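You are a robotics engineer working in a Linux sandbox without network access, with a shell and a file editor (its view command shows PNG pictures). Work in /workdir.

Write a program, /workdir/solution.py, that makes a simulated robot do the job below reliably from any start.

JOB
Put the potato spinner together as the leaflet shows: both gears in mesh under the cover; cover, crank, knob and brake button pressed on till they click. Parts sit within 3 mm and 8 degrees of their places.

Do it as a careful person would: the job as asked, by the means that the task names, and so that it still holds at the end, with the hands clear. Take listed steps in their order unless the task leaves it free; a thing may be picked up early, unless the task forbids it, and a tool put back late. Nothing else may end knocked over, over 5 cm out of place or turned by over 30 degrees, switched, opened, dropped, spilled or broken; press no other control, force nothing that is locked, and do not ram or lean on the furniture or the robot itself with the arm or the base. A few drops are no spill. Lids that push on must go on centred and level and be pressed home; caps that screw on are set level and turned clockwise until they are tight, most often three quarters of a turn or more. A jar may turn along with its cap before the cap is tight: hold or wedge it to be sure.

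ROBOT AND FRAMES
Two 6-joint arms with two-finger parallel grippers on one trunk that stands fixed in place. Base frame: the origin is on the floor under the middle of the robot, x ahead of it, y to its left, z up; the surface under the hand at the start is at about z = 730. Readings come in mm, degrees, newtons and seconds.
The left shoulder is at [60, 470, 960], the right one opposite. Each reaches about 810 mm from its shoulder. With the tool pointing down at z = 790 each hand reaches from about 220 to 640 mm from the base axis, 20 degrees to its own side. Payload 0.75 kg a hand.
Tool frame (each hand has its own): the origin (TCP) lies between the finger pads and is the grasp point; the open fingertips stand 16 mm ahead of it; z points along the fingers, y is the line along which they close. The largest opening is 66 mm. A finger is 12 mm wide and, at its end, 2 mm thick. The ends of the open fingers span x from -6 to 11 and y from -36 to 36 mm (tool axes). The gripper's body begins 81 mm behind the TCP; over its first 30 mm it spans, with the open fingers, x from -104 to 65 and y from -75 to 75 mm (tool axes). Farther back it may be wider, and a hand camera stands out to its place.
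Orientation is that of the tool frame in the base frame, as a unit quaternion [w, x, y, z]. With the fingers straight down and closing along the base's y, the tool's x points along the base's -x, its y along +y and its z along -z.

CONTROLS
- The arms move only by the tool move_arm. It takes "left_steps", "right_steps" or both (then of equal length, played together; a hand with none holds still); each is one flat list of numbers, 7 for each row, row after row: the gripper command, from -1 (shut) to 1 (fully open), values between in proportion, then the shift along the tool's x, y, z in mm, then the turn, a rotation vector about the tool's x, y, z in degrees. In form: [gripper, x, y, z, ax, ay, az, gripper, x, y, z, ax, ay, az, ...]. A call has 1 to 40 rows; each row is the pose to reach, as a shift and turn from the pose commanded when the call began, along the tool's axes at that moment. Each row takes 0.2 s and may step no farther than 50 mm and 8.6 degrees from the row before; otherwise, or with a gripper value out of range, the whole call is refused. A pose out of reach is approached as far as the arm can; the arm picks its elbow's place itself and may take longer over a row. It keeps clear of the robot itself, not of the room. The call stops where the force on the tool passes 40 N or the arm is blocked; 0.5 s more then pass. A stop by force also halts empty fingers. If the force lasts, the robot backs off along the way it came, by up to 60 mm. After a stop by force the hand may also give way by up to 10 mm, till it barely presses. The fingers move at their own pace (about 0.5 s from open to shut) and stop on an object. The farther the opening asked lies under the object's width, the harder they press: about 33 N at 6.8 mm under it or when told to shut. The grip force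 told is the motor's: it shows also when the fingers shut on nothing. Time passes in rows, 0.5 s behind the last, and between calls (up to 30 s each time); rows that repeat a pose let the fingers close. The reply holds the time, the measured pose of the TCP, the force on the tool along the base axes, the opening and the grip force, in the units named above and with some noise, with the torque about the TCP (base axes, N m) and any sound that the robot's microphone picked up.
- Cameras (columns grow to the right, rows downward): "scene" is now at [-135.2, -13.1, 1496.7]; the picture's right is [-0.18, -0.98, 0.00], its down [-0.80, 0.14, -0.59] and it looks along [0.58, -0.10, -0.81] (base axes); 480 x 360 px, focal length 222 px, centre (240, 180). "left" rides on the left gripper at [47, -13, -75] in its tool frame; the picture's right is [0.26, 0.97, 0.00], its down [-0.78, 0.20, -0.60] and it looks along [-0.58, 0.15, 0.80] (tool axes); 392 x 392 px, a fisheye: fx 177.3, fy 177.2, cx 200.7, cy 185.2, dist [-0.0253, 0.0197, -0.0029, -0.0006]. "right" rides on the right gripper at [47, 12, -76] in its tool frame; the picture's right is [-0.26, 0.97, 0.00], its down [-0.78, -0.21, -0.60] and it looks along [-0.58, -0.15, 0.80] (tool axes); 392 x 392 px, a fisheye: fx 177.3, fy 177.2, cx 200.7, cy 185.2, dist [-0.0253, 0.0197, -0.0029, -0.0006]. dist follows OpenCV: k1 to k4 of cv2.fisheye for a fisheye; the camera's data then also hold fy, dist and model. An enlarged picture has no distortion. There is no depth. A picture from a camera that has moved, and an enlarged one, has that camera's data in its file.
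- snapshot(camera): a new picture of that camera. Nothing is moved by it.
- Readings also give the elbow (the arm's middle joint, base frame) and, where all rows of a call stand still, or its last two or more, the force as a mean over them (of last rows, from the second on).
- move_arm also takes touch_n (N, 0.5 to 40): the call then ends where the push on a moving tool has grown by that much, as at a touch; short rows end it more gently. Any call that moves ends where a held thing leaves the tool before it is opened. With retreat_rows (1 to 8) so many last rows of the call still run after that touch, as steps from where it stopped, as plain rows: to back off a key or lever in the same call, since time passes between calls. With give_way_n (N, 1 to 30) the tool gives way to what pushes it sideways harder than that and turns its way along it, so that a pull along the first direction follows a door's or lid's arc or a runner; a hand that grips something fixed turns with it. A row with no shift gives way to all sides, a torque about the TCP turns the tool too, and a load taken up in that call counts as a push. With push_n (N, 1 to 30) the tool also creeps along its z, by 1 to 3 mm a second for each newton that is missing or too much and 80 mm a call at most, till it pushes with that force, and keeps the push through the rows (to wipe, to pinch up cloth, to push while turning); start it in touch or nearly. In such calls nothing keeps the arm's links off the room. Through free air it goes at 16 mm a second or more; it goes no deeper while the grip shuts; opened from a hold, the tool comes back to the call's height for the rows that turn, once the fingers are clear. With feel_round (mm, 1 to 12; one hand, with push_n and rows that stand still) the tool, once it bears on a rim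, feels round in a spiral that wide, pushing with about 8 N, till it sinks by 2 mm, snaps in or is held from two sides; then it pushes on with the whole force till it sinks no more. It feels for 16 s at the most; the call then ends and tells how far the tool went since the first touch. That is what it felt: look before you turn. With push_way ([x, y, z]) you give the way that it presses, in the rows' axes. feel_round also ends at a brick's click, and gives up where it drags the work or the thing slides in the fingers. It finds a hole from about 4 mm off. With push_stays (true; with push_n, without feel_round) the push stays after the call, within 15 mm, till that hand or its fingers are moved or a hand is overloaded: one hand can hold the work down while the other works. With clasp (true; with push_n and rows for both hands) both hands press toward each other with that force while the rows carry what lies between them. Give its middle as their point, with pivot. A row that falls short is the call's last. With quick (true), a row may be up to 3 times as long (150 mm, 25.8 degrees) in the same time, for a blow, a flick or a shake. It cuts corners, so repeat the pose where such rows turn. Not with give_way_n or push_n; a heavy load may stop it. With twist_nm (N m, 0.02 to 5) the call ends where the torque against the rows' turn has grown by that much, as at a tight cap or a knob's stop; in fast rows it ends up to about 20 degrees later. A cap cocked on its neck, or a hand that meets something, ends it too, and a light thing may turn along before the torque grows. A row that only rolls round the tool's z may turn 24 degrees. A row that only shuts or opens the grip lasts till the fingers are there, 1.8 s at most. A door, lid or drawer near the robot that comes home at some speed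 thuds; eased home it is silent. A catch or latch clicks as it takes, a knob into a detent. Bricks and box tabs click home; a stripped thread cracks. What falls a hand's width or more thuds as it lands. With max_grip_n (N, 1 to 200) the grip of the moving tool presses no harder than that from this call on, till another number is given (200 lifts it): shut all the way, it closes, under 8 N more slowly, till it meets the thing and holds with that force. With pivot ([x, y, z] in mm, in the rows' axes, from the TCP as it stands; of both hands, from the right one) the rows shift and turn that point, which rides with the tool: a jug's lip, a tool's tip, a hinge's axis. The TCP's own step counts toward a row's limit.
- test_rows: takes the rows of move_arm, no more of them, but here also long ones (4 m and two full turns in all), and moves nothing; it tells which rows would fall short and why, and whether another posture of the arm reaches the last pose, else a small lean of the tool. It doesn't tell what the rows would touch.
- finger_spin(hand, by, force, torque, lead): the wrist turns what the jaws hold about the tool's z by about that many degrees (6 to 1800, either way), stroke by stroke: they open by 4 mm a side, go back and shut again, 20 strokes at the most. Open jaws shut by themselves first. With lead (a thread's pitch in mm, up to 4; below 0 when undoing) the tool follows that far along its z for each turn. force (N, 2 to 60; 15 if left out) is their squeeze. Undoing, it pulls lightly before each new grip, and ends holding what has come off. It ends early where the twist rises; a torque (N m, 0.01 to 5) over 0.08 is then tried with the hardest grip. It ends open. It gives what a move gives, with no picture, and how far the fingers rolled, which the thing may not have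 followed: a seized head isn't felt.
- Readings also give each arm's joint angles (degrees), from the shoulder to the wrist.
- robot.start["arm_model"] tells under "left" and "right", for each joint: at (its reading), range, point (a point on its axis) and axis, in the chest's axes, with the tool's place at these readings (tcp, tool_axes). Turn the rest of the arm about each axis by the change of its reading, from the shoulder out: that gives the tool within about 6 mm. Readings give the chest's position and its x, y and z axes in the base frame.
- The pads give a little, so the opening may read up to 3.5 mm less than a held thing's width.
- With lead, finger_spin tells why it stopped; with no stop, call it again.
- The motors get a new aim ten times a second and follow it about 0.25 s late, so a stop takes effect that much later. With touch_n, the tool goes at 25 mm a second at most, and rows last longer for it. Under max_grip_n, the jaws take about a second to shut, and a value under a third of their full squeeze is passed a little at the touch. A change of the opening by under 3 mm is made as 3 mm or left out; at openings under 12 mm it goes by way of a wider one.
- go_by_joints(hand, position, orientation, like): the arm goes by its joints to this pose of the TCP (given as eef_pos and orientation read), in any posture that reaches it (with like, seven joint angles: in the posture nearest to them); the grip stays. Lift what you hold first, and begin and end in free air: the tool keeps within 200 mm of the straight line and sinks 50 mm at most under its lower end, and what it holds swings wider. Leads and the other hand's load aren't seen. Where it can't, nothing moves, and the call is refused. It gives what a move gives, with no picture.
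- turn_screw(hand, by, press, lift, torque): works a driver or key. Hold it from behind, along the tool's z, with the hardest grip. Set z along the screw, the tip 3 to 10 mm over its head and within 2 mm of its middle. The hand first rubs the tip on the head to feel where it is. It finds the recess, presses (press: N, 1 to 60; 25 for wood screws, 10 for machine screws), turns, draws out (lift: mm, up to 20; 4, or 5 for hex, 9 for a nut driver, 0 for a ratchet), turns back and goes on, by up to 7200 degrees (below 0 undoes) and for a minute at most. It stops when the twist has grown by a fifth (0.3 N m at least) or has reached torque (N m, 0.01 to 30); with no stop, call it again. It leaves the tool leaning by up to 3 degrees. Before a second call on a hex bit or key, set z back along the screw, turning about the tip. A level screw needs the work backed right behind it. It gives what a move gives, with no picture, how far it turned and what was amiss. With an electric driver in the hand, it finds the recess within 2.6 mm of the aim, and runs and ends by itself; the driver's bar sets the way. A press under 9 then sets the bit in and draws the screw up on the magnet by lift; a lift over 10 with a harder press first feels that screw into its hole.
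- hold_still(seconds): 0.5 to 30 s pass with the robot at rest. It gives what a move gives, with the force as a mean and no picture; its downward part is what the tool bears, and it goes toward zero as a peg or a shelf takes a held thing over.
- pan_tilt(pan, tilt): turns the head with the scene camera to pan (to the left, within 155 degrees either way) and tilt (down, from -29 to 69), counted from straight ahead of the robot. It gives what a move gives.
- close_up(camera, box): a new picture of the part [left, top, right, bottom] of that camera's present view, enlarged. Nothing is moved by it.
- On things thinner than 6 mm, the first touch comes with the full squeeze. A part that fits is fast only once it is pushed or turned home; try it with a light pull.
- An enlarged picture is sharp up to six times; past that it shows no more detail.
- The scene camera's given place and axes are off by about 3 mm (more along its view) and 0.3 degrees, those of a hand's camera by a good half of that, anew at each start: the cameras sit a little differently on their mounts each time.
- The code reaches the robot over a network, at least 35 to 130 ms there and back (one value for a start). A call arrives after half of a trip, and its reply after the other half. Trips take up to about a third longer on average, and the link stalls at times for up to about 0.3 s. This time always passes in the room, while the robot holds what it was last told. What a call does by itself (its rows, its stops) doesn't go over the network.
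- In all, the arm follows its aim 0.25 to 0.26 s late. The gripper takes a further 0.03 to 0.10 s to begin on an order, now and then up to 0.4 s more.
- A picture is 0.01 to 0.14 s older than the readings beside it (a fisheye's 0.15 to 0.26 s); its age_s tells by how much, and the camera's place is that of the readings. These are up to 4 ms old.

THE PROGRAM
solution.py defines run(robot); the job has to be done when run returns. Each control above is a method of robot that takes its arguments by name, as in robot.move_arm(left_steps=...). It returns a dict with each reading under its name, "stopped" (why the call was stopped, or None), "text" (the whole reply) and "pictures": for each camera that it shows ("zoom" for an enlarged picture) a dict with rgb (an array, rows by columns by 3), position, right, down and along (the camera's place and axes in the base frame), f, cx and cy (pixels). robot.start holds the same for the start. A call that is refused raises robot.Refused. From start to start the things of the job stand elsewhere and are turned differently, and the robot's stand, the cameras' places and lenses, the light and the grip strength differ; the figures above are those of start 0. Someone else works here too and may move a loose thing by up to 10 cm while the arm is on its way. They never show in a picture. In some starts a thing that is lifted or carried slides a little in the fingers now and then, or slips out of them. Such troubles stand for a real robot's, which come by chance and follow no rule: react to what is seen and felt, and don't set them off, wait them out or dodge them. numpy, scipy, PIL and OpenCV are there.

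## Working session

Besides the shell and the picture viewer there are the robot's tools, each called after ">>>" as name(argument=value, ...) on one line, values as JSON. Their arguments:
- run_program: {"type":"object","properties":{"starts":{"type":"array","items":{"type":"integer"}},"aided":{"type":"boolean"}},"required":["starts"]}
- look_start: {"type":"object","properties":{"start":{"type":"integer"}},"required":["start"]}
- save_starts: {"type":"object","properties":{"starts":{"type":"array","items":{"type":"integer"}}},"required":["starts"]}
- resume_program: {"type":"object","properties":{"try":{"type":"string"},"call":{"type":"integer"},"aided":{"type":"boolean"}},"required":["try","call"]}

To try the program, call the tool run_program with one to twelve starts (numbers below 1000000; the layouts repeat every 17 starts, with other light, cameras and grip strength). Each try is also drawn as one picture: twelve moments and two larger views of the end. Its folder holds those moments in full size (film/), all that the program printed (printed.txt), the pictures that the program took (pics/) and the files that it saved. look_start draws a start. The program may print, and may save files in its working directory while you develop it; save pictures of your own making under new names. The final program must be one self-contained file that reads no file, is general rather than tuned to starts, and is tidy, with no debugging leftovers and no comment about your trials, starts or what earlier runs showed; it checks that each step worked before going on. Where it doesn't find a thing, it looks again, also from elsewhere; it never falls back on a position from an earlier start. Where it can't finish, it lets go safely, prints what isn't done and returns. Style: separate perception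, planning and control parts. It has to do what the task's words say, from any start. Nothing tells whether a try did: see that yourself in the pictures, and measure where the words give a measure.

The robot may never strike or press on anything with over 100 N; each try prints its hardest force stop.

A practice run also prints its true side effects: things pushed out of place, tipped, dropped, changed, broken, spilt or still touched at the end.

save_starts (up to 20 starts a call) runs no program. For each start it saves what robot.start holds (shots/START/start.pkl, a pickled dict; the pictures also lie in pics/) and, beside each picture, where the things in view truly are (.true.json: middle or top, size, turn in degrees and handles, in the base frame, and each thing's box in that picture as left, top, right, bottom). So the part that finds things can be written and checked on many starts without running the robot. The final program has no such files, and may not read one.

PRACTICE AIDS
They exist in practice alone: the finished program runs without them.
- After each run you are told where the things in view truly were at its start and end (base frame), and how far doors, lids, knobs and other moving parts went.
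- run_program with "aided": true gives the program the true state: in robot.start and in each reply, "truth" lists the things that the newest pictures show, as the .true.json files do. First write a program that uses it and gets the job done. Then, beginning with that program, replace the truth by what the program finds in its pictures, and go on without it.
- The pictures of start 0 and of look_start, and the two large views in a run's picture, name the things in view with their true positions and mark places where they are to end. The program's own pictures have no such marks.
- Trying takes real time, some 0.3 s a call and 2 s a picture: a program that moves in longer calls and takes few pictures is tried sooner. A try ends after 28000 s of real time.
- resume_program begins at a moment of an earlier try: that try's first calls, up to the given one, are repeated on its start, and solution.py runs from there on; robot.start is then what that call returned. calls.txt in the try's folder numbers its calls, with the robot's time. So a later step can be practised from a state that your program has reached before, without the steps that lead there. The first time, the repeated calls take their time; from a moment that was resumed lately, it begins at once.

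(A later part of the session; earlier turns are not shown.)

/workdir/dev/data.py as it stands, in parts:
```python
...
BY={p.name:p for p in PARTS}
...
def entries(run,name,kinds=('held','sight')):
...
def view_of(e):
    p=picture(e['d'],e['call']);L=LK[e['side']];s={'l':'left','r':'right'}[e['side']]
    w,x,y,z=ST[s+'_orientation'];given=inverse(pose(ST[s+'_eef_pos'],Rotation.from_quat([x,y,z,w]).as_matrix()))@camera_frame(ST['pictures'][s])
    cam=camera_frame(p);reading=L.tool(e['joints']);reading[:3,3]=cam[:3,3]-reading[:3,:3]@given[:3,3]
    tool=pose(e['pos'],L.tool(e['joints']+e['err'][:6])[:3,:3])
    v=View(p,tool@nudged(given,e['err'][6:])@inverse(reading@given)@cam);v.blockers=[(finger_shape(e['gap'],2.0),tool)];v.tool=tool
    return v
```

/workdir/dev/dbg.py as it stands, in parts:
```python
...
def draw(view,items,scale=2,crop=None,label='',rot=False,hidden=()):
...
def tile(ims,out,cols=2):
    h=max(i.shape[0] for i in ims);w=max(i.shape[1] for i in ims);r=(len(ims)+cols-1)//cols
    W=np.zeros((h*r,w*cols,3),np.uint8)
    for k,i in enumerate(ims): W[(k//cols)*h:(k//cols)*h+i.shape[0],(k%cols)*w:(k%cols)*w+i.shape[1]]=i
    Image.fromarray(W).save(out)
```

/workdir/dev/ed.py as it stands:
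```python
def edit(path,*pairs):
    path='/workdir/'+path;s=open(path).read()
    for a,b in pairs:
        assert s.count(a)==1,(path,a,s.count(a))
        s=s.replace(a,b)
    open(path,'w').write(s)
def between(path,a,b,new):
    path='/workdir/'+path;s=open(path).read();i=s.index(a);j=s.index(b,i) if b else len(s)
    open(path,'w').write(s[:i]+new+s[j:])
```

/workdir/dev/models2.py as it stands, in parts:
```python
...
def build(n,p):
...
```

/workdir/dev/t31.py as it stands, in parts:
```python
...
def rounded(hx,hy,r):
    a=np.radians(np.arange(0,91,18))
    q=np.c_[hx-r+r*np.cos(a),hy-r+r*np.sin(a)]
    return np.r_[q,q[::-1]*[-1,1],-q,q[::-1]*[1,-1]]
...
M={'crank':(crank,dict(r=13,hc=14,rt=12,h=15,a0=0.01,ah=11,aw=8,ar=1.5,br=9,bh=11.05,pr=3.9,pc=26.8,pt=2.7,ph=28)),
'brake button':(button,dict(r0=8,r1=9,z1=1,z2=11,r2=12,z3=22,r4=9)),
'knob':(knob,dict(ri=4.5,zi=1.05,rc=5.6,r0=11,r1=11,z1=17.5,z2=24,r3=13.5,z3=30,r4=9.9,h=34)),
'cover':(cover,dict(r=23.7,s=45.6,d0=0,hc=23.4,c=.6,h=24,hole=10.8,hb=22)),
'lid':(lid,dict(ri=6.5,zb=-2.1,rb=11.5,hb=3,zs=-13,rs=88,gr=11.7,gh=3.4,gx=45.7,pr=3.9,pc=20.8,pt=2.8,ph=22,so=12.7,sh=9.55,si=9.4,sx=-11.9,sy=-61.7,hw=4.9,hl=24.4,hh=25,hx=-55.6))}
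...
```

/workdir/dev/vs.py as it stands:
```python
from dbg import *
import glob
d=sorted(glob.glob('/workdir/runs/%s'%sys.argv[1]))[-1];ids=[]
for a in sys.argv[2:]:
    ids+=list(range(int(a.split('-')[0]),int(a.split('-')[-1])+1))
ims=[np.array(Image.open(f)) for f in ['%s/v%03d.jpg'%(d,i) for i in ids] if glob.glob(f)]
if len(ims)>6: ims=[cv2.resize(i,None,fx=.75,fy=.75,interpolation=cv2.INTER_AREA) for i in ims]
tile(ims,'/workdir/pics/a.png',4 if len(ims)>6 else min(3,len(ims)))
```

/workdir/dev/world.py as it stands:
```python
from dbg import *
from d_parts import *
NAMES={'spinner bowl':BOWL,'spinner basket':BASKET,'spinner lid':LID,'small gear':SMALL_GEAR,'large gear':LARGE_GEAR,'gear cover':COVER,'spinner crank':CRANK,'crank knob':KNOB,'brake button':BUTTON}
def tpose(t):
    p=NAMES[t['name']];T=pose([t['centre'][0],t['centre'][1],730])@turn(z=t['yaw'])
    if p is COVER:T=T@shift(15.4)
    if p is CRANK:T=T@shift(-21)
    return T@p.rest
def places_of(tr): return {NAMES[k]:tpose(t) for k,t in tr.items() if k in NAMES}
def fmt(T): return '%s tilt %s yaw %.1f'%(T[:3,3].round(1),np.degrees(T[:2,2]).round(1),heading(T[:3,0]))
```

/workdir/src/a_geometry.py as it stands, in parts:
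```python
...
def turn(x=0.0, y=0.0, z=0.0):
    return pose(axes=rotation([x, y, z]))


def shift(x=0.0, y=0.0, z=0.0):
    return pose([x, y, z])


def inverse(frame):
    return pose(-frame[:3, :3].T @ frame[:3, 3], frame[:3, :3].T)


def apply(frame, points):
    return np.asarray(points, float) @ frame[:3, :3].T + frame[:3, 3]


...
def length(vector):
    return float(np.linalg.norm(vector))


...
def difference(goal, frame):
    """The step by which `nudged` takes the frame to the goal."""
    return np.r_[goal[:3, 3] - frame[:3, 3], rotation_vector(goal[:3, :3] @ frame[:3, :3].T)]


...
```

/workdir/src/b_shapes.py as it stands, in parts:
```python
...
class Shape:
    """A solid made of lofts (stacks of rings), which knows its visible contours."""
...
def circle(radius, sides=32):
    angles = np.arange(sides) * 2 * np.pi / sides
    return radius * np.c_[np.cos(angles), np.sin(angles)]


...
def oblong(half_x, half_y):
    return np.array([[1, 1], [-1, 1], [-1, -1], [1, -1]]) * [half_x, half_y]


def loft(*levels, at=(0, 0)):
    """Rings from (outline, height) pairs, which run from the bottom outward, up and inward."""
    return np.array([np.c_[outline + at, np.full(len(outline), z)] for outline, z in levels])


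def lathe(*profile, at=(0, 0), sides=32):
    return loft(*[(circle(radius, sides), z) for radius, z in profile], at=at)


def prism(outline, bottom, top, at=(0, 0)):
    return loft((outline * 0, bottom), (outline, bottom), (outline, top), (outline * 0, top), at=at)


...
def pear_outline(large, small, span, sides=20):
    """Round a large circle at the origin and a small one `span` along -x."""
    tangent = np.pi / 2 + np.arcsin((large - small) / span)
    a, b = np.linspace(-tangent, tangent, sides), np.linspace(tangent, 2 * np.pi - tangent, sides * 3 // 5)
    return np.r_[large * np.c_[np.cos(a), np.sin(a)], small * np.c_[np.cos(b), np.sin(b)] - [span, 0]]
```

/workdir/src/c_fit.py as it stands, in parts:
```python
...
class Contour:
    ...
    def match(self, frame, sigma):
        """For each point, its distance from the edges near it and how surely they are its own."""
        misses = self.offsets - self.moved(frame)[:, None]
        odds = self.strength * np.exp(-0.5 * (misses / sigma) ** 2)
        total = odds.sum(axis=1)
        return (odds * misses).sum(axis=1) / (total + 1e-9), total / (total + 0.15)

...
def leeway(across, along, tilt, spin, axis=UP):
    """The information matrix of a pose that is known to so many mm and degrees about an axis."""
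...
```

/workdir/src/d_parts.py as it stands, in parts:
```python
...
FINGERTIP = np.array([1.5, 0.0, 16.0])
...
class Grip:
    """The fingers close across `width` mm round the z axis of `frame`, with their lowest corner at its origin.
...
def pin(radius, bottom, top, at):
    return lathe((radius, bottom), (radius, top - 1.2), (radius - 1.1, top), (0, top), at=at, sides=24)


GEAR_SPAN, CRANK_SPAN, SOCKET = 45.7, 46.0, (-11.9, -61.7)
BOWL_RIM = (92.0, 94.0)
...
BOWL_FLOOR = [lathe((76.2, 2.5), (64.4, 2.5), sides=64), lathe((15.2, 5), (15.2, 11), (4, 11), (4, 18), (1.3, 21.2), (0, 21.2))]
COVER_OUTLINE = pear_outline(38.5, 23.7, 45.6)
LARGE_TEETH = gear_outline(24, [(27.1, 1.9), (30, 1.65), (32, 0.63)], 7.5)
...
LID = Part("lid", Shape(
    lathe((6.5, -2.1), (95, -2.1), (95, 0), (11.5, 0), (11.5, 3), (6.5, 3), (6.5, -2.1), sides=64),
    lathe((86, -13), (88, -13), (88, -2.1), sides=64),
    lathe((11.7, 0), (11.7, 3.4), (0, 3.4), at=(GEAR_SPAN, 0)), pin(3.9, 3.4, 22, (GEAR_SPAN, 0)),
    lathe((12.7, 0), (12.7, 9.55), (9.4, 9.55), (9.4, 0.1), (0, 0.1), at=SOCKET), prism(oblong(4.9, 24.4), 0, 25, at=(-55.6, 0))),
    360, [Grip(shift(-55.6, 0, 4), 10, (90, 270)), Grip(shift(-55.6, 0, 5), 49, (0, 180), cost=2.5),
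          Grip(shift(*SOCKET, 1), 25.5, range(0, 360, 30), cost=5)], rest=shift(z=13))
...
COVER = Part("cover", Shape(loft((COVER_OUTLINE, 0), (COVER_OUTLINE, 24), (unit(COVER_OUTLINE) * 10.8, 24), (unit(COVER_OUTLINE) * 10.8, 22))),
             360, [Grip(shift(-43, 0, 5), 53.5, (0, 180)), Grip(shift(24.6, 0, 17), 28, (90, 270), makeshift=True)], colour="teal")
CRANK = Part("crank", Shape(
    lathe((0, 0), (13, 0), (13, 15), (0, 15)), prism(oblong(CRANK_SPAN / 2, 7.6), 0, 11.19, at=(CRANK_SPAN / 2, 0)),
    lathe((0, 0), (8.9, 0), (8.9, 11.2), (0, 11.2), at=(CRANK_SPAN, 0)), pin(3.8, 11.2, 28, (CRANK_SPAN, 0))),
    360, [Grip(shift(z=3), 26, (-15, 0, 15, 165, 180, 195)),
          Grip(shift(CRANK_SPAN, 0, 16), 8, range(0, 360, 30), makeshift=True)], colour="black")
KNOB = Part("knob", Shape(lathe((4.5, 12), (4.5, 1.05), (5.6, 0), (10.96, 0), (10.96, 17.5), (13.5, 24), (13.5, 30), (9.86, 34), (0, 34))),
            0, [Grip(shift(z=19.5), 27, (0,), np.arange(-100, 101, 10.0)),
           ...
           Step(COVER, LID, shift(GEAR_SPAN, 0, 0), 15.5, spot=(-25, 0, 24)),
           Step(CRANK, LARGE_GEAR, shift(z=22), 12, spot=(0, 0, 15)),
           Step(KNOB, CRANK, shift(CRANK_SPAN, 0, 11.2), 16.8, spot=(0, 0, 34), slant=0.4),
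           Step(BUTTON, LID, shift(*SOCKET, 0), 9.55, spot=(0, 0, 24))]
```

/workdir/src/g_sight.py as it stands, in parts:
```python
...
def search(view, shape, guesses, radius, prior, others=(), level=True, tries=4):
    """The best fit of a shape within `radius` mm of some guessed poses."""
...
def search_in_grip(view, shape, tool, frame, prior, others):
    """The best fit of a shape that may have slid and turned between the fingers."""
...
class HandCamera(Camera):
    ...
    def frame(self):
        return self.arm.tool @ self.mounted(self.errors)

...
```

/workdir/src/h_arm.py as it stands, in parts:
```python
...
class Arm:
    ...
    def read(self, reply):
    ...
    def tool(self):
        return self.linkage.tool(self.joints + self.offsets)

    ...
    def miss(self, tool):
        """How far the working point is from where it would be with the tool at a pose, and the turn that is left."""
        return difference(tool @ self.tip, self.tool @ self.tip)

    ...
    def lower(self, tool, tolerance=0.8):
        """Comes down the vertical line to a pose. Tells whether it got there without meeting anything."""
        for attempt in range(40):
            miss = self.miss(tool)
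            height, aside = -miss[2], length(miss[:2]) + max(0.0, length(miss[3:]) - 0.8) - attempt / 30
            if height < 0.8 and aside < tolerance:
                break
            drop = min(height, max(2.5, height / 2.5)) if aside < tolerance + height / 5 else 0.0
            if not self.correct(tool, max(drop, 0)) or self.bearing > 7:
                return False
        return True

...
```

```bash
cd /workdir; python - <<'E'
import re,glob,numpy as np
for d in sorted(glob.glob('runs/029*')+glob.glob('runs/030*')):
    o=[];prev=''
    for l in open(d+'/out.txt'):
        m=re.match(r'(\d+) (.) held ([a-z ]+) v(\d+) score (\S+) n (\d+).* d \[(.*?)\] gap (\S+)',l)
        if m:
            x=np.array(m[7].split(),float)
            if np.linalg.norm(x[:3])>4.5 or np.linalg.norm(x[3:])>4.5:o.append('%s %s%s %s %s g%s'%(m[1],m[3],'(first)' if prev.startswith('   gap') else '',m[5],x.round().astype(int).tolist(),m[8]))
        prev=l
    print(d[5:],' | '.join(o))
E
grep -h -i -E 'slip|slid|trouble|moved by' runs/030_start{1,8,12}/*.txt | grep -v -E '^(SETBACK|Setback)' | head
```

```text
029_start2 324 lid 0.76 [3, 1, -4, -1, 1, -1] g11.2 | 565 cover 0.79 [0, 2, 4, 2, 0, 1] g55.4 | 914 crank 0.62 [1, 0, 0, -7, 0, 5] g24.5 | 1067 knob 0.83 [3, 3, 0, 5, -1, 0] g25.2
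029_start4 
029_start6 255 bowl(first) 0.65 [-4, 2, 0, 0, 2, 0] g3.3
030_start0 185 bowl(first) 0.67 [-6, 0, -2, 0, 2, 0] g2.5
030_start1 240 bowl(first) 0.70 [-8, 3, -2, -1, 2, 0] g3.1 | 629 cover(first) 0.70 [-4, -2, -1, 0, 3, 2] g28.6 | 981 knob(first) 0.82 [1, -2, 3, -6, -3, -1] g33.3
030_start10 126 crank 0.57 [-1, -1, 1, 3, -4, -1] g6.5 | 343 bowl(first) 0.75 [-7, -3, 1, 1, 3, 0] g3.1 | 638 large gear 0.77 [-1, 0, -5, 1, -2, 0] g18.0
030_start11 191 bowl(first) 0.74 [-6, 5, -1, 0, 2, 0] g2.5 | 540 cover(first) 0.68 [0, -2, -3, -3, -3, -1] g51.8
030_start12 130 knob 0.76 [-2, -1, -7, -12, 0, 0] g25.3 | 177 bowl(first) 0.71 [-5, 2, -2, 0, 2, 0] g2.7 | 565 cover(first) 0.65 [1, 3, -18, 1, 5, -1] g51.7 | 582 cover 0.76 [-3, 3, -10, 3, 3, 0] g3.6
030_start13 247 bowl(first) 0.71 [-5, -2, -4, -1, 2, 0] g3.5 | 736 crank(first) 0.57 [-2, 2, 4, 3, 3, 0] g24.6 | 738 crank 0.65 [3, 2, -2, 2, -4, 1] g24.6
030_start14 
030_start3 531 large gear 0.78 [-1, 0, -1, 0, 0, 6] g18.8
030_start5 196 bowl(first) 0.77 [-7, -1, 1, 1, 3, 0] g3.4
030_start7 229 bowl(first) 0.71 [-6, 3, 1, 1, 4, 0] g2.5 | 608 cover 0.79 [-1, 0, 1, 1, 5, 1] g56.0
030_start8 226 bowl(first) 0.68 [-5, -1, 0, 0, 2, 0] g2.7
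030_start9 81 knob(first) 0.84 [1, 1, 4, 7, 1, 0] g33.1 | 176 bowl(first) 0.65 [-5, 0, -2, 0, 2, 0] g3.4 | 716 crank(first) 0.54 [3, -5, 4, -2, -2, 1] g24.7 | 918 crank(first) 0.56 [1, -3, 4, -3, -2, 1] g24.7 | 921 crank 0.66 [5, 2, -2, 2, -3, 0] g24.7 | 930 crank 0.56 [-4, -2, 3, -2, 2, 0] g24.7
```

```bash
cd /workdir/dev; cat > t32.py <<'E'
from t31 import *
name='lid';build,p=M[name]
p.update(rb=11.9,gr=11.9,gx=45.9,pr=3.95,pc=21,pt=2.5,ph=22.3,so=12.85,si=9.65,sh=9.65,sx=-12.1,sy=-62.3,hw=5.5,hl=24.6,hh=24.4,hx=-56.3)
E=[e for e in entries('030',name) if e['n']>200 and e['score']>.55]
first={}
for l in E:first.setdefault(l['d'],min([int(x.split()[2]) for x in open(l['d']+'/out.txt') if x.startswith('== checkpoint') and x.split()[3]=='lid']))
E=[e for e in E if e['call']<first[e['d']]+15]
rng=np.random.default_rng(0);E=[E[i] for i in rng.choice(len(E),40,replace=False)];V=[view_of(e) for e in E]
def ev(shape):
    F=[search(v,shape,[e['T']],4,leeway(4,4,2,2,e['T'][:3,2]),level=False) for e,v in zip(E,V)]
    return 'score %.3f dz %.2f'%(np.mean([f.score for f in F]),np.mean([f.frame[2,3]-e['T'][2,3] for f,e in zip(F,E)]))
print('old',ev(LID.shape))
for zb in (-.3,-1,-2,-2.5,-3,-4,-5):
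    p['zb']=zb;print(zb,ev(build(p)),flush=True)
E
python t32.py
```

```text
old score 0.739 dz 0.05
-0.3 score 0.748 dz -0.08
-1 score 0.758 dz -0.09
-2 score 0.758 dz -0.06
-2.5 score 0.757 dz -0.05
-3 score 0.754 dz -0.06
-4 score 0.749 dz -0.07
-5 score 0.753 dz -0.08
```

```bash
cd /workdir; cp -r src src_030; cd dev; python - <<'E'
from ed import *
edit('src/b_shapes.py',('''def loft(''','''def rounded(half_x, half_y, radius):
    corner = circle(radius, 20)[:6] + [half_x - radius, half_y - radius]
    return np.r_[corner, corner[::-1] * [-1, 1], -corner, corner[::-1] * [1, -1]]


def loft('''))
edit('src/d_parts.py',
('GEAR_SPAN, CRANK_SPAN, SOCKET = 45.7, 46.0, (-11.9, -61.7)','GEAR_SPAN, CRANK_SPAN, SOCKET, HANDLE = 45.8, 46.0, (-12.05, -62.1), (-56.1, 0)'),
('pear_outline(38.5, 23.7, 45.6)','pear_outline(38.5, 23.6, GEAR_SPAN)\nCRANK_SECTION = rounded(5.4, 7.8, 1.2)'),
('(95, 0), (11.5, 0), (11.5, 3),','(95, 0), (11.8, 0), (11.8, 3),'),
('lathe((11.7, 0), (11.7, 3.4), (0, 3.4), at=(GEAR_SPAN, 0)), pin(3.9, 3.4, 22, (GEAR_SPAN, 0))','lathe((11.9, 0), (11.9, 3.3), (0, 3.3), at=(GEAR_SPAN, 0)), pin(3.95, 3.3, 22.2, (GEAR_SPAN, 0))'),
('lathe((12.7, 0), (12.7, 9.55), (9.4, 9.55), (9.4, 0.1), (0, 0.1), at=SOCKET), prism(oblong(4.9, 24.4), 0, 25, at=(-55.6, 0))),','lathe((12.8, 0), (12.8, 9.6), (9.6, 9.6), (9.6, 0.1), (0, 0.1), at=SOCKET), prism(oblong(5.4, 24.6), 0, 24.5, at=HANDLE)),'),
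('Grip(shift(-55.6, 0, 4), 10, (90, 270)), Grip(shift(-55.6, 0, 5), 49','Grip(shift(*HANDLE, 4), 11, (90, 270)), Grip(shift(*HANDLE, 5), 49'),
('(radius - 1.1, top)','(radius - 1.3, top)'),
('''    lathe((0, 0), (13, 0), (13, 15), (0, 15)), prism(oblong(CRANK_SPAN / 2, 7.6), 0, 11.19, at=(CRANK_SPAN / 2, 0)),
    lathe((0, 0), (8.9, 0), (8.9, 11.2), (0, 11.2), at=(CRANK_SPAN, 0)), pin(3.8, 11.2, 28, (CRANK_SPAN, 0))),''',
'''    lathe((0, 0), (13, 0), (13, 15), (12.05, 16), (0, 16)),
    apply(shift(z=6.2) @ turn(y=90), loft((CRANK_SECTION, 8), (CRANK_SECTION, 40), (CRANK_SECTION * 0.85, CRANK_SPAN))),
    lathe((0, 0), (8.9, 0), (8.9, 12), (0, 12), at=(CRANK_SPAN, 0)), pin(4, 12, 28.1, (CRANK_SPAN, 0))),'''),
('(10.96, 17.5), (13.5, 24), (13.5, 30), (9.86, 34)','(10.96, 17.3), (13.5, 23.8), (13.5, 30), (10, 34)'),
('12, spot=(0, 0, 15))','12, spot=(0, 0, 16))'),
('shift(CRANK_SPAN, 0, 11.2), 16.8','shift(CRANK_SPAN, 0, 12), 16'),
('shift(*SOCKET, 0), 9.55','shift(*SOCKET, 0), 9.6'),
)
edit('src/h_arm.py',
('''            height, aside = -miss[2], length(miss[:2]) + max(0.0, length(miss[3:]) - 0.8) - attempt / 30
''','''            height = -miss[2]
            aside = length(miss[:2]) + max(0.0, length(miss[3:]) - 0.8) - attempt / 30 + min(height, 0) / 2
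'''))
E
cat > t33.py <<'E'
from data import *
import importlib.util
s=open('/workdir/src_030/d_parts.py').read();old={};exec(s,old)
for name in ('crank','lid','cover','knob'):
    E=[e for e in entries('030',name) if e['n']>150 and e['score']>.5]
    if name=='lid':
        first={}
        for l in E:first.setdefault(l['d'],min([int(x.split()[2]) for x in open(l['d']+'/out.txt') if x.startswith('== checkpoint') and x.split()[3]=='lid']))
        E=[e for e in E if e['call']<first[e['d']]+15]
    rng=np.random.default_rng(1);E=[E[i] for i in rng.choice(len(E),40,replace=False)];V=[view_of(e) for e in E]
    for P in ({p.name:p for p in old['PARTS']}[name],BY[name]):
        F=[search(v,P.shape,[e['T']],4,leeway(4,4,2,2 if P.period else .1,e['T'][:3,2]),level=False) for e,v in zip(E,V)]
        print(name,'score %.3f min %.2f dz %.2f'%(np.mean([f.score for f in F]),min(f.score for f in F),np.mean([f.frame[2,3]-e['T'][2,3] for f,e in zip(F,E)])),flush=True)
E
python t33.py
```

```text
crank score 0.652 min 0.36 dz -0.00
crank score 0.734 min 0.42 dz -0.20
lid score 0.729 min 0.66 dz 0.08
lid score 0.746 min 0.65 dz 0.02
cover score 0.741 min 0.55 dz -0.41
cover score 0.741 min 0.55 dz -0.44
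knob score 0.768 min 0.66 dz -0.17
knob score 0.810 min 0.71 dz -0.35
```

```bash
cd /workdir/dev; grep -E 'held cover' ../runs/030_start11/out.txt ../runs/030_start14/out.txt | cut -c1-170; python vs.py 030_start11 $(grep -E 'held cover' ../runs/030_start11/out.txt | sed -E 's/.* v([0-9]+) .*/\1/')
```

```text
../runs/030_start11/out.txt:540 l held cover v88 score 0.68 n 306 [314.2 316.7 750.2] tilt [-3.3  3.1] yaw -47.3 d [ 0.2 -1.9 -2.6 -3.1 -3.  -1.4] gap 51.8
../runs/030_start11/out.txt:543 l held cover v89 score 0.61 n 313 [382.3  85.7 891.9] tilt [-0.1  0.1] yaw 40.9 d [ 1.5 -0.2  0.4 -1.1  0.1  0.7] gap 51.5
../runs/030_start11/out.txt:552 l held cover v91 score 0.60 n 322 [377.5  76.1 855.1] tilt [0.  0.4] yaw 40.2 d [-0.4  0.2  0.1 -0.4 -0.1  0.3] gap 51.5
../runs/030_start11/out.txt:570 l held cover v92 score 0.75 n 284 [379.1  75.3 829.5] tilt [-0.3 -0.7] yaw 41.0 d [0.6 0.4 4.3 1.4 0.1 0.5] gap 53.9
../runs/030_start14/out.txt:588 l held cover v116 score 0.63 n 225 [364.2 292.8 750.6] tilt [-1.1  2.3] yaw 169.8 d [-0.5 -2.3 -1.9 -1.6 -1.7 -0.9] gap 52.6
../runs/030_start14/out.txt:591 l held cover v117 score 0.66 n 226 [446.3 101.  896.5] tilt [0.5 0.2] yaw 19.8 d [-0.1  0.1 -0.6 -0.2  1.2 -0.7] gap 52.6
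../runs/030_start14/out.txt:600 l held cover v119 score 0.70 n 224 [443.4  95.1 854.3] tilt [-0.1 -1. ] yaw 18.9 d [-0.5 -0.1 -0.1  1.1  0.1 -0.3] gap 52.6
../runs/030_start14/out.txt:613 l held cover v120 score 0.78 n 228 [444.9  95.3 830.2] tilt [-2.   1.1] yaw 19.2 d [ 0.4  0.4  2.8 -1.2 -1.9  0.6] gap 55.0
```

View /workdir/pics/a.png

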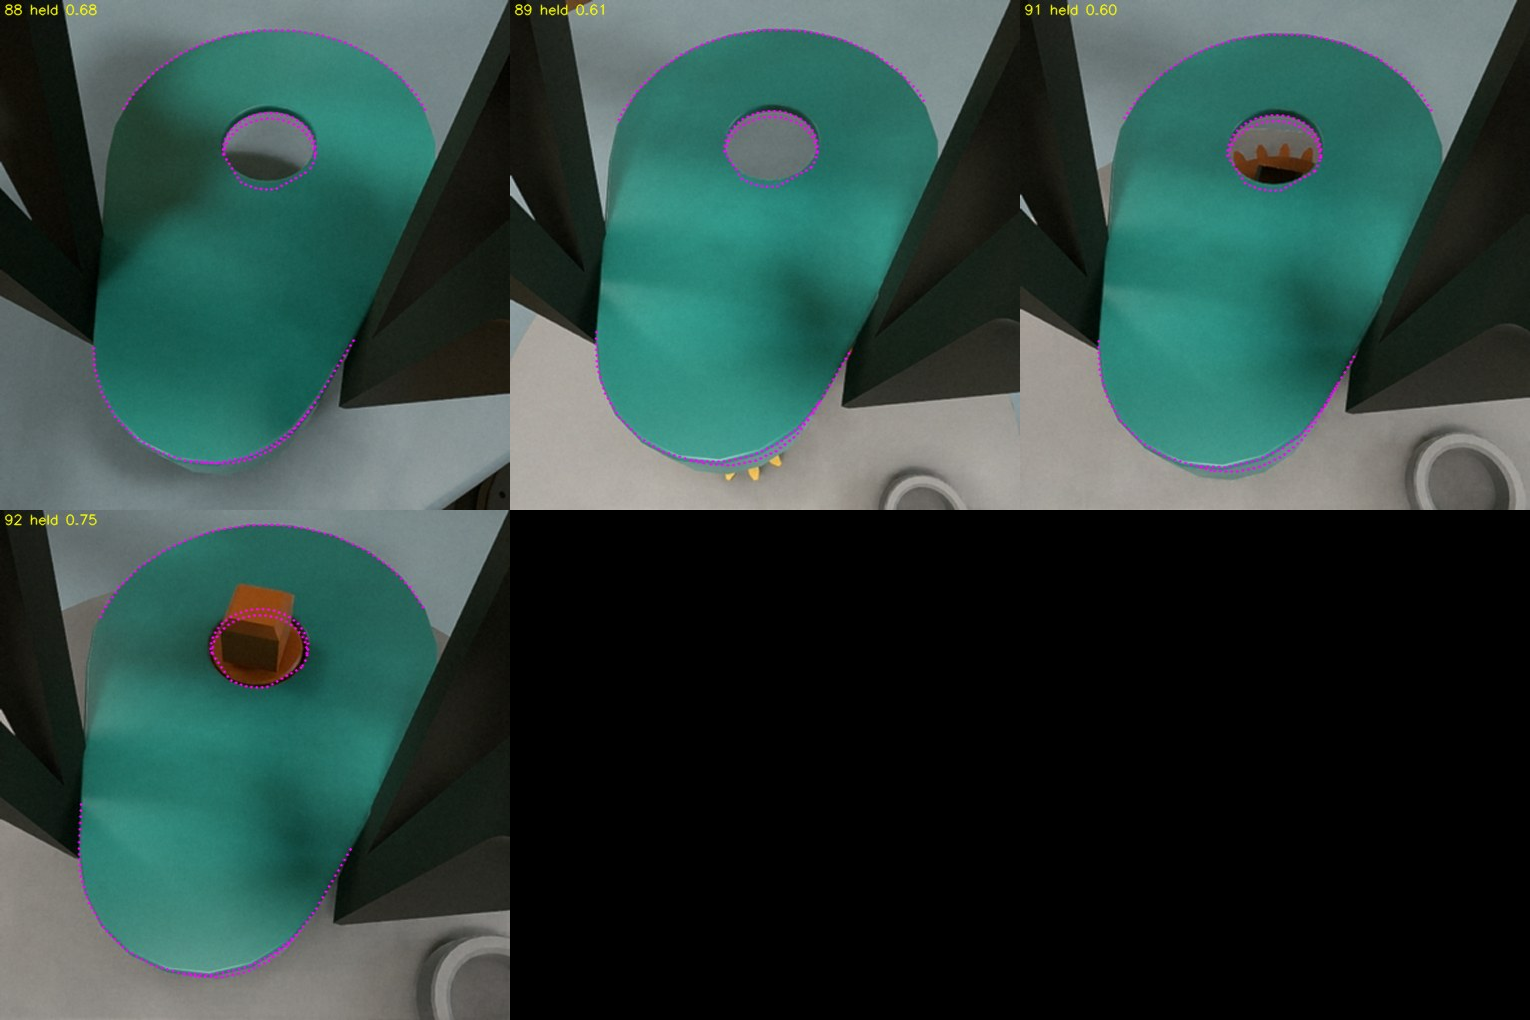

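```bash
cd /workdir/dev; cat > t34.py <<'E'
from data import *
E=[e for e in entries('030','cover',('held',)) if 48<e['gap']]
out=[]
for e in E:
    v=view_of(e);tip=v.tool@shift(*FINGERTIP);r=[]
    for a in range(-20,21,5):
        g=tip@shift(z=-10)@turn(y=a)@shift(z=10)@inverse(tip)@e['T']
        f=search(v,COVER.shape,[g],5,leeway(6,6,5,3,g[:3,2]),level=False)
        d=difference(inverse(v.tool)@f.frame,inverse(v.tool)@e['T'])
        r.append((f.score,d,f))
    s,d,f=max(r,key=lambda x:x[0]);g=inverse(v.tool)@f.frame
    w=search_in_grip(v,COVER.shape,v.tool,e['T'],leeway(3,3,2,3,e['T'][:3,2])/4,[])
    print(e['d'][-8:],e['call'],e['gap'],e['score'],'best %.2f'%s,d.round(1),'wide %.2f'%w.score,difference(inverse(v.tool)@w.frame,inverse(v.tool)@e['T']).round(1)[4],flush=True)
    if s>e['score']+.08:out.append(draw(v,[(COVER.shape,f.frame)],1.0,rot=True))
tile(out[:6],'/workdir/pics/a.png',3)
E
python t34.py
```

```text
0_start0 531 54.4 0.65 best 0.66 [-0.4  0.1  0.7  0.2  0.2  0. ] wide 0.66 0.0
0_start0 534 54.4 0.61 best 0.63 [ 1.5  0.7  0.9 -0.4 -0.2  0. ] wide 0.63 -0.1
0_start0 584 53.3 0.58 best 0.59 [-0.  -1.1  0.   0.4 -0.   0. ] wide 0.59 -0.1
0_start0 587 53.3 0.61 best 0.62 [ 1.2 -0.5  0.7  0.   0.  -0.1] wide 0.62 0.0
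0_start0 595 54.7 0.69 best 0.71 [ 1.2 -0.8  0.4 -0.   0.1 -0.1] wide 0.71 0.1
0_start0 610 55.4 0.79 best 0.73 [ 1.1 -0.5  0.7 -0.3  0.   0. ] wide 0.73 -0.0
0_start1 687 54.6 0.67 best 0.70 [-0.4  0.4  0.3  0.1 -0.1 -0. ] wide 0.68 -0.1
0_start1 690 54.0 0.73 best 0.73 [ 1.1  0.7  0.3  0.   0.1 -0.1] wide 0.73 0.1
0_start1 699 54.0 0.7 best 0.70 [ 0.9  1.   0.3 -0.1  0.1 -0. ] wide 0.70 0.0
0_start1 713 56.3 0.82 best 0.80 [ 1.1  0.5  0.2 -0.   0.2 -0.1] wide 0.80 0.1
_start10 704 52.0 0.7 best 0.71 [ 1.   0.9  0.7  0.2 -0.  -0. ] wide 0.71 -0.3
_start10 706 52.0 0.69 best 0.70 [ 1.2  1.   0.8  0.2  0.1 -0.1] wide 0.70 -0.0
_start10 714 52.0 0.73 best 0.74 [ 1.3  1.1  0.2  0.2  0.1 -0.2] wide 0.73 0.1
_start10 729 54.3 0.81 best 0.80 [1.  0.9 0.3 0.1 0.1 0.1] wide 0.80 0.1
_start11 540 51.8 0.68 best 0.69 [ 0.4 -0.6  0.7  0.1 -0.1 -0.1] wide 0.69 -0.1
_start11 543 51.5 0.61 best 0.61 [ 1.5  0.3  0.6  0.4  0.4 -0.3] wide 0.61 0.4
_start11 552 51.5 0.6 best 0.61 [ 0.9 -0.2  1.2 -0.5 -0.5  0.2] wide 0.60 0.2
_start11 570 53.9 0.75 best 0.70 [ 1.2 -0.1  0.6  0.1 -0.  -0.1] wide 0.71 -0.0
_start12 521 51.5 0.54 best 0.58 [ 0.9  0.6  0.9  0.4 -0.6  0.1] wide 0.57 -0.6
_start12 523 51.5 0.58 best 0.59 [ 1.1  0.7  0.6  0.1  0.1 -0.1] wide 0.59 0.1
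_start12 565 51.7 0.65 best 0.66 [ 0.5  0.6  0.9  0.1  0.3 -0.2] wide 0.65 0.2
_start12 567 51.7 0.65 best 0.65 [ 1.3  0.   0.5 -0.2 -0.2 -0.1] wide 0.65 0.1
_start12 576 51.5 0.66 best 0.67 [ 0.8 -0.   0.8  0.1  0.1  0. ] wide 0.66 0.2
_start13 616 53.6 0.61 best 0.63 [ 0.2 -0.3  0.2  0.2 -0.2  0.1] wide 0.63 -0.1
_start13 618 53.4 0.59 best 0.61 [ 0.5 -0.2  0.5 -0.1  0.2 -0.1] wide 0.62 0.1
_start13 629 53.4 0.6 best 0.62 [ 0.8 -0.   0.9  0.1 -0.1 -0.1] wide 0.62 0.1
_start13 644 55.7 0.78 best 0.75 [ 0.9 -0.4  0.3 -0.  -0.1 -0. ] wide 0.75 -0.1
_start14 588 52.6 0.63 best 0.64 [ 0.3  0.   0.5  0.2  0.1 -0.1] wide 0.64 -0.0
_start14 591 52.6 0.66 best 0.68 [ 0.4  0.7  0.9 -0.3 -0.4  0.1] wide 0.67 -0.0
_start14 600 52.6 0.7 best 0.71 [ 0.7  0.6  1.   0.2 -0.   0. ] wide 0.71 -0.0
_start14 613 55.0 0.78 best 0.77 [ 1.   0.4  0.9 -0.2 -0.1 -0.1] wide 0.77 -0.0
0_start3 636 51.5 0.68 best 0.71 [ 0.9  0.4  0.4  0.3 -0.1  0.1] wide 0.69 -0.2
0_start3 639 51.5 0.7 best 0.71 [ 1.1  0.1  0.6 -0.2 -0.1 -0. ] wide 0.71 -0.0
0_start3 651 51.5 0.7 best 0.71 [ 1.1 -0.5  0.8 -0.   0.1 -0.1] wide 0.70 0.0
0_start3 666 53.5 0.8 best 0.81 [ 0.9 -0.3 -0.5  2.3  0.7  0.1] wide 0.80 0.5
0_start5 596 50.4 0.62 best 0.61 [ 0.  -0.5  0.6  0.1  0.   0. ] wide 0.61 0.0
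0_start5 600 50.4 0.64 best 0.64 [ 1.2  0.2  0.2 -0.1  0.   0. ] wide 0.64 -0.0
0_start5 608 51.4 0.78 best 0.79 [ 1.4  0.3  0.5  0.1  0.1 -0. ] wide 0.79 0.1
0_start5 627 52.0 0.77 best 0.74 [ 1.3 -0.2  0.2  0.   0.1  0.1] wide 0.74 0.1
0_start7 593 53.5 0.64 best 0.67 [ 0.4 -0.1  0.8  1.1 -0.9  0.7] wide 0.67 -0.4
0_start7 596 53.5 0.66 best 0.67 [ 1.2 -0.2  0.3  0.9  0.2  0.4] wide 0.67 0.1
0_start7 608 56.0 0.79 best 0.80 [ 1.3 -0.6  0.2 -0.8  0.4 -0.3] wide 0.80 0.3
0_start7 624 56.0 0.81 best 0.81 [ 1.1 -0.6  0.2  0.2  0.3 -0. ] wide 0.80 0.2
0_start8 609 51.0 0.6 best 0.58 [ 0.9  0.4  0.6 -0.4 -0.   0.2] wide 0.58 -0.1
0_start8 646 51.9 0.56 best 0.57 [ 1.1  0.2  0.4 -0.1 -0.1 -0.1] wide 0.57 -0.2
0_start8 649 51.9 0.6 best 0.60 [-0.1 -0.2  0.3  0.   0.1 -0.1] wide 0.60 0.1
0_start8 657 51.9 0.59 best 0.59 [-0.2 -0.3  0.4 -0.   0.1 -0.1] wide 0.59 0.1
0_start8 673 54.1 0.78 best 0.75 [-0.  -0.1  0.5 -0.1  0.   0.1] wide 0.76 0.0
0_start9 562 53.6 0.5 best 0.53 [ 1.1 -2.7 -3.4  6.   0.8 -0.6] wide 0.49 -1.9
0_start9 566 53.6 0.54 best 0.54 [-0.1  0.4  0.7  0.1  0.2  0.1] wide 0.56 2.5
0_start9 575 55.1 0.79 best 0.79 [ 0.4  0.6  0.5 -0.1 -0.1 -0.1] wide 0.79 -0.1
0_start9 589 55.9 0.8 best 0.76 [ 0.2  0.3  0.7 -0.   0.1 -0.1] wide 0.76 0.0Traceback (most recent call last):
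  File "/workdir/dev/t34.py", line 15, in <module>
    tile(out[:6],'/workdir/pics/a.png',3)
    ~~~~^^^^^^^^^^^^^^^^^^^^^^^^^^^^^^^^^
  File "/workdir/dev/dbg.py", line 20, in tile
    h=max(i.shape[0] for i in ims);w=max(i.shape[1] for i in ims);r=(len(ims)+cols-1)//cols
ValueError: max() iterable argument is empty
```

```bash
cd /workdir/dev; cat > t35.py <<'E'
from data import *
E=[e for e in entries('030','cover',('held',)) if 48<e['gap']][::3]
for e in E:
    v=view_of(e);r=[]
    for sx in (1,1.015,1.03):
      for sy in (1,.98,.96,.94,.92):
        sh=Shape(*[l*[sx,sy,1] for l in COVER.shape.lofts])
        f=search(v,sh,[e['T']],5,leeway(6,6,3,3,e['T'][:3,2]),level=False)
        r.append((round(f.score,2),sx,sy,difference(f.frame,e['T']).round(1)))
    print(e['d'][-8:],e['call'],e['gap'],e['score'],[x[0] for x in r[:5]],*max(r,key=lambda x:x[0]),flush=True)
E
python t35.py
```

```text
0_start0 531 54.4 0.65 [0.66, 0.72, 0.75, 0.77, 0.75] 0.77 1 0.94 [ 0.1  0.4  2.   2.8  0.2 -0.1]
0_start0 587 53.3 0.61 [0.62, 0.67, 0.71, 0.7, 0.65] 0.71 1 0.96 [ 0.7 -2.1  1.2 -1.6  0.9  0.3]
0_start1 687 54.6 0.67 [0.69, 0.72, 0.76, 0.76, 0.75] 0.77 1.015 0.96 [-0.   0.   1.8  1.8  1.7  0.7]
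0_start1 713 56.3 0.82 [0.8, 0.78, 0.74, 0.69, 0.64] 0.8 1 1 [ 1.2  0.1 -0.1  0.1 -0.1  0.1]
_start10 714 52.0 0.73 [0.73, 0.79, 0.81, 0.8, 0.76] 0.81 1 0.96 [0.  1.9 2.3 1.9 0.3 0.6]
_start11 543 51.5 0.61 [0.61, 0.62, 0.72, 0.73, 0.65] 0.75 1.015 0.96 [-2.  -1.3  1.3 -1.9  3.1  1.1]
_start12 521 51.5 0.54 [0.57, 0.68, 0.76, 0.69, 0.62] 0.76 1 0.96 [ 2.1  0.7 -0.   0.2  0.   0.2]
_start12 567 51.7 0.65 [0.65, 0.69, 0.75, 0.74, 0.66] 0.77 1.015 0.96 [ 1.6 -1.1  1.  -2.8 -2.7  1.2]
_start13 618 53.4 0.59 [0.61, 0.68, 0.71, 0.74, 0.71] 0.74 1 0.94 [-0.5 -1.3  1.6 -2.3  2.4  0.4]
_start14 588 52.6 0.63 [0.64, 0.72, 0.75, 0.76, 0.74] 0.77 1.015 0.96 [-0.6  0.2  1.1  1.9  1.5  0.2]
_start14 613 55.0 0.78 [0.77, 0.73, 0.68, 0.63, 0.61] 0.77 1 1 [ 1.1  0.  -0.9 -0.1 -0.   0. ]
0_start3 651 51.5 0.7 [0.71, 0.77, 0.8, 0.79, 0.75] 0.8 1 0.96 [ 0.3  1.8  1.7  1.1 -1.6  0.4]
0_start5 600 50.4 0.64 [0.64, 0.66, 0.79, 0.72, 0.63] 0.79 1 0.96 [-0.2  3.7  0.7  0.9 -0.3  0.2]
0_start7 593 53.5 0.64 [0.66, 0.75, 0.79, 0.8, 0.75] 0.8 1 0.94 [-0.1  0.2  2.   3.6 -0.7  0.6]
0_start7 624 56.0 0.81 [0.8, 0.8, 0.73, 0.68, 0.63] 0.8 1 1 [-0.1 -1.3 -0.  -0.3 -0.1  0.1]
0_start8 649 51.9 0.6 [0.59, 0.65, 0.76, 0.72, 0.62] 0.76 1 0.96 [-0.5  1.1  0.7  1.1 -0.6  0.7]
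0_start9 562 53.6 0.5 [0.47, 0.64, 0.76, 0.74, 0.62] 0.76 1 0.96 [ 0.6  0.2  2.   1.9 -1.5  0.9]
0_start9 589 55.9 0.8 [0.76, 0.62, 0.59, 0.48, 0.4] 0.76 1 1 [ 0.4 -0.3 -0.6 -0.1 -0.   0. ]
```

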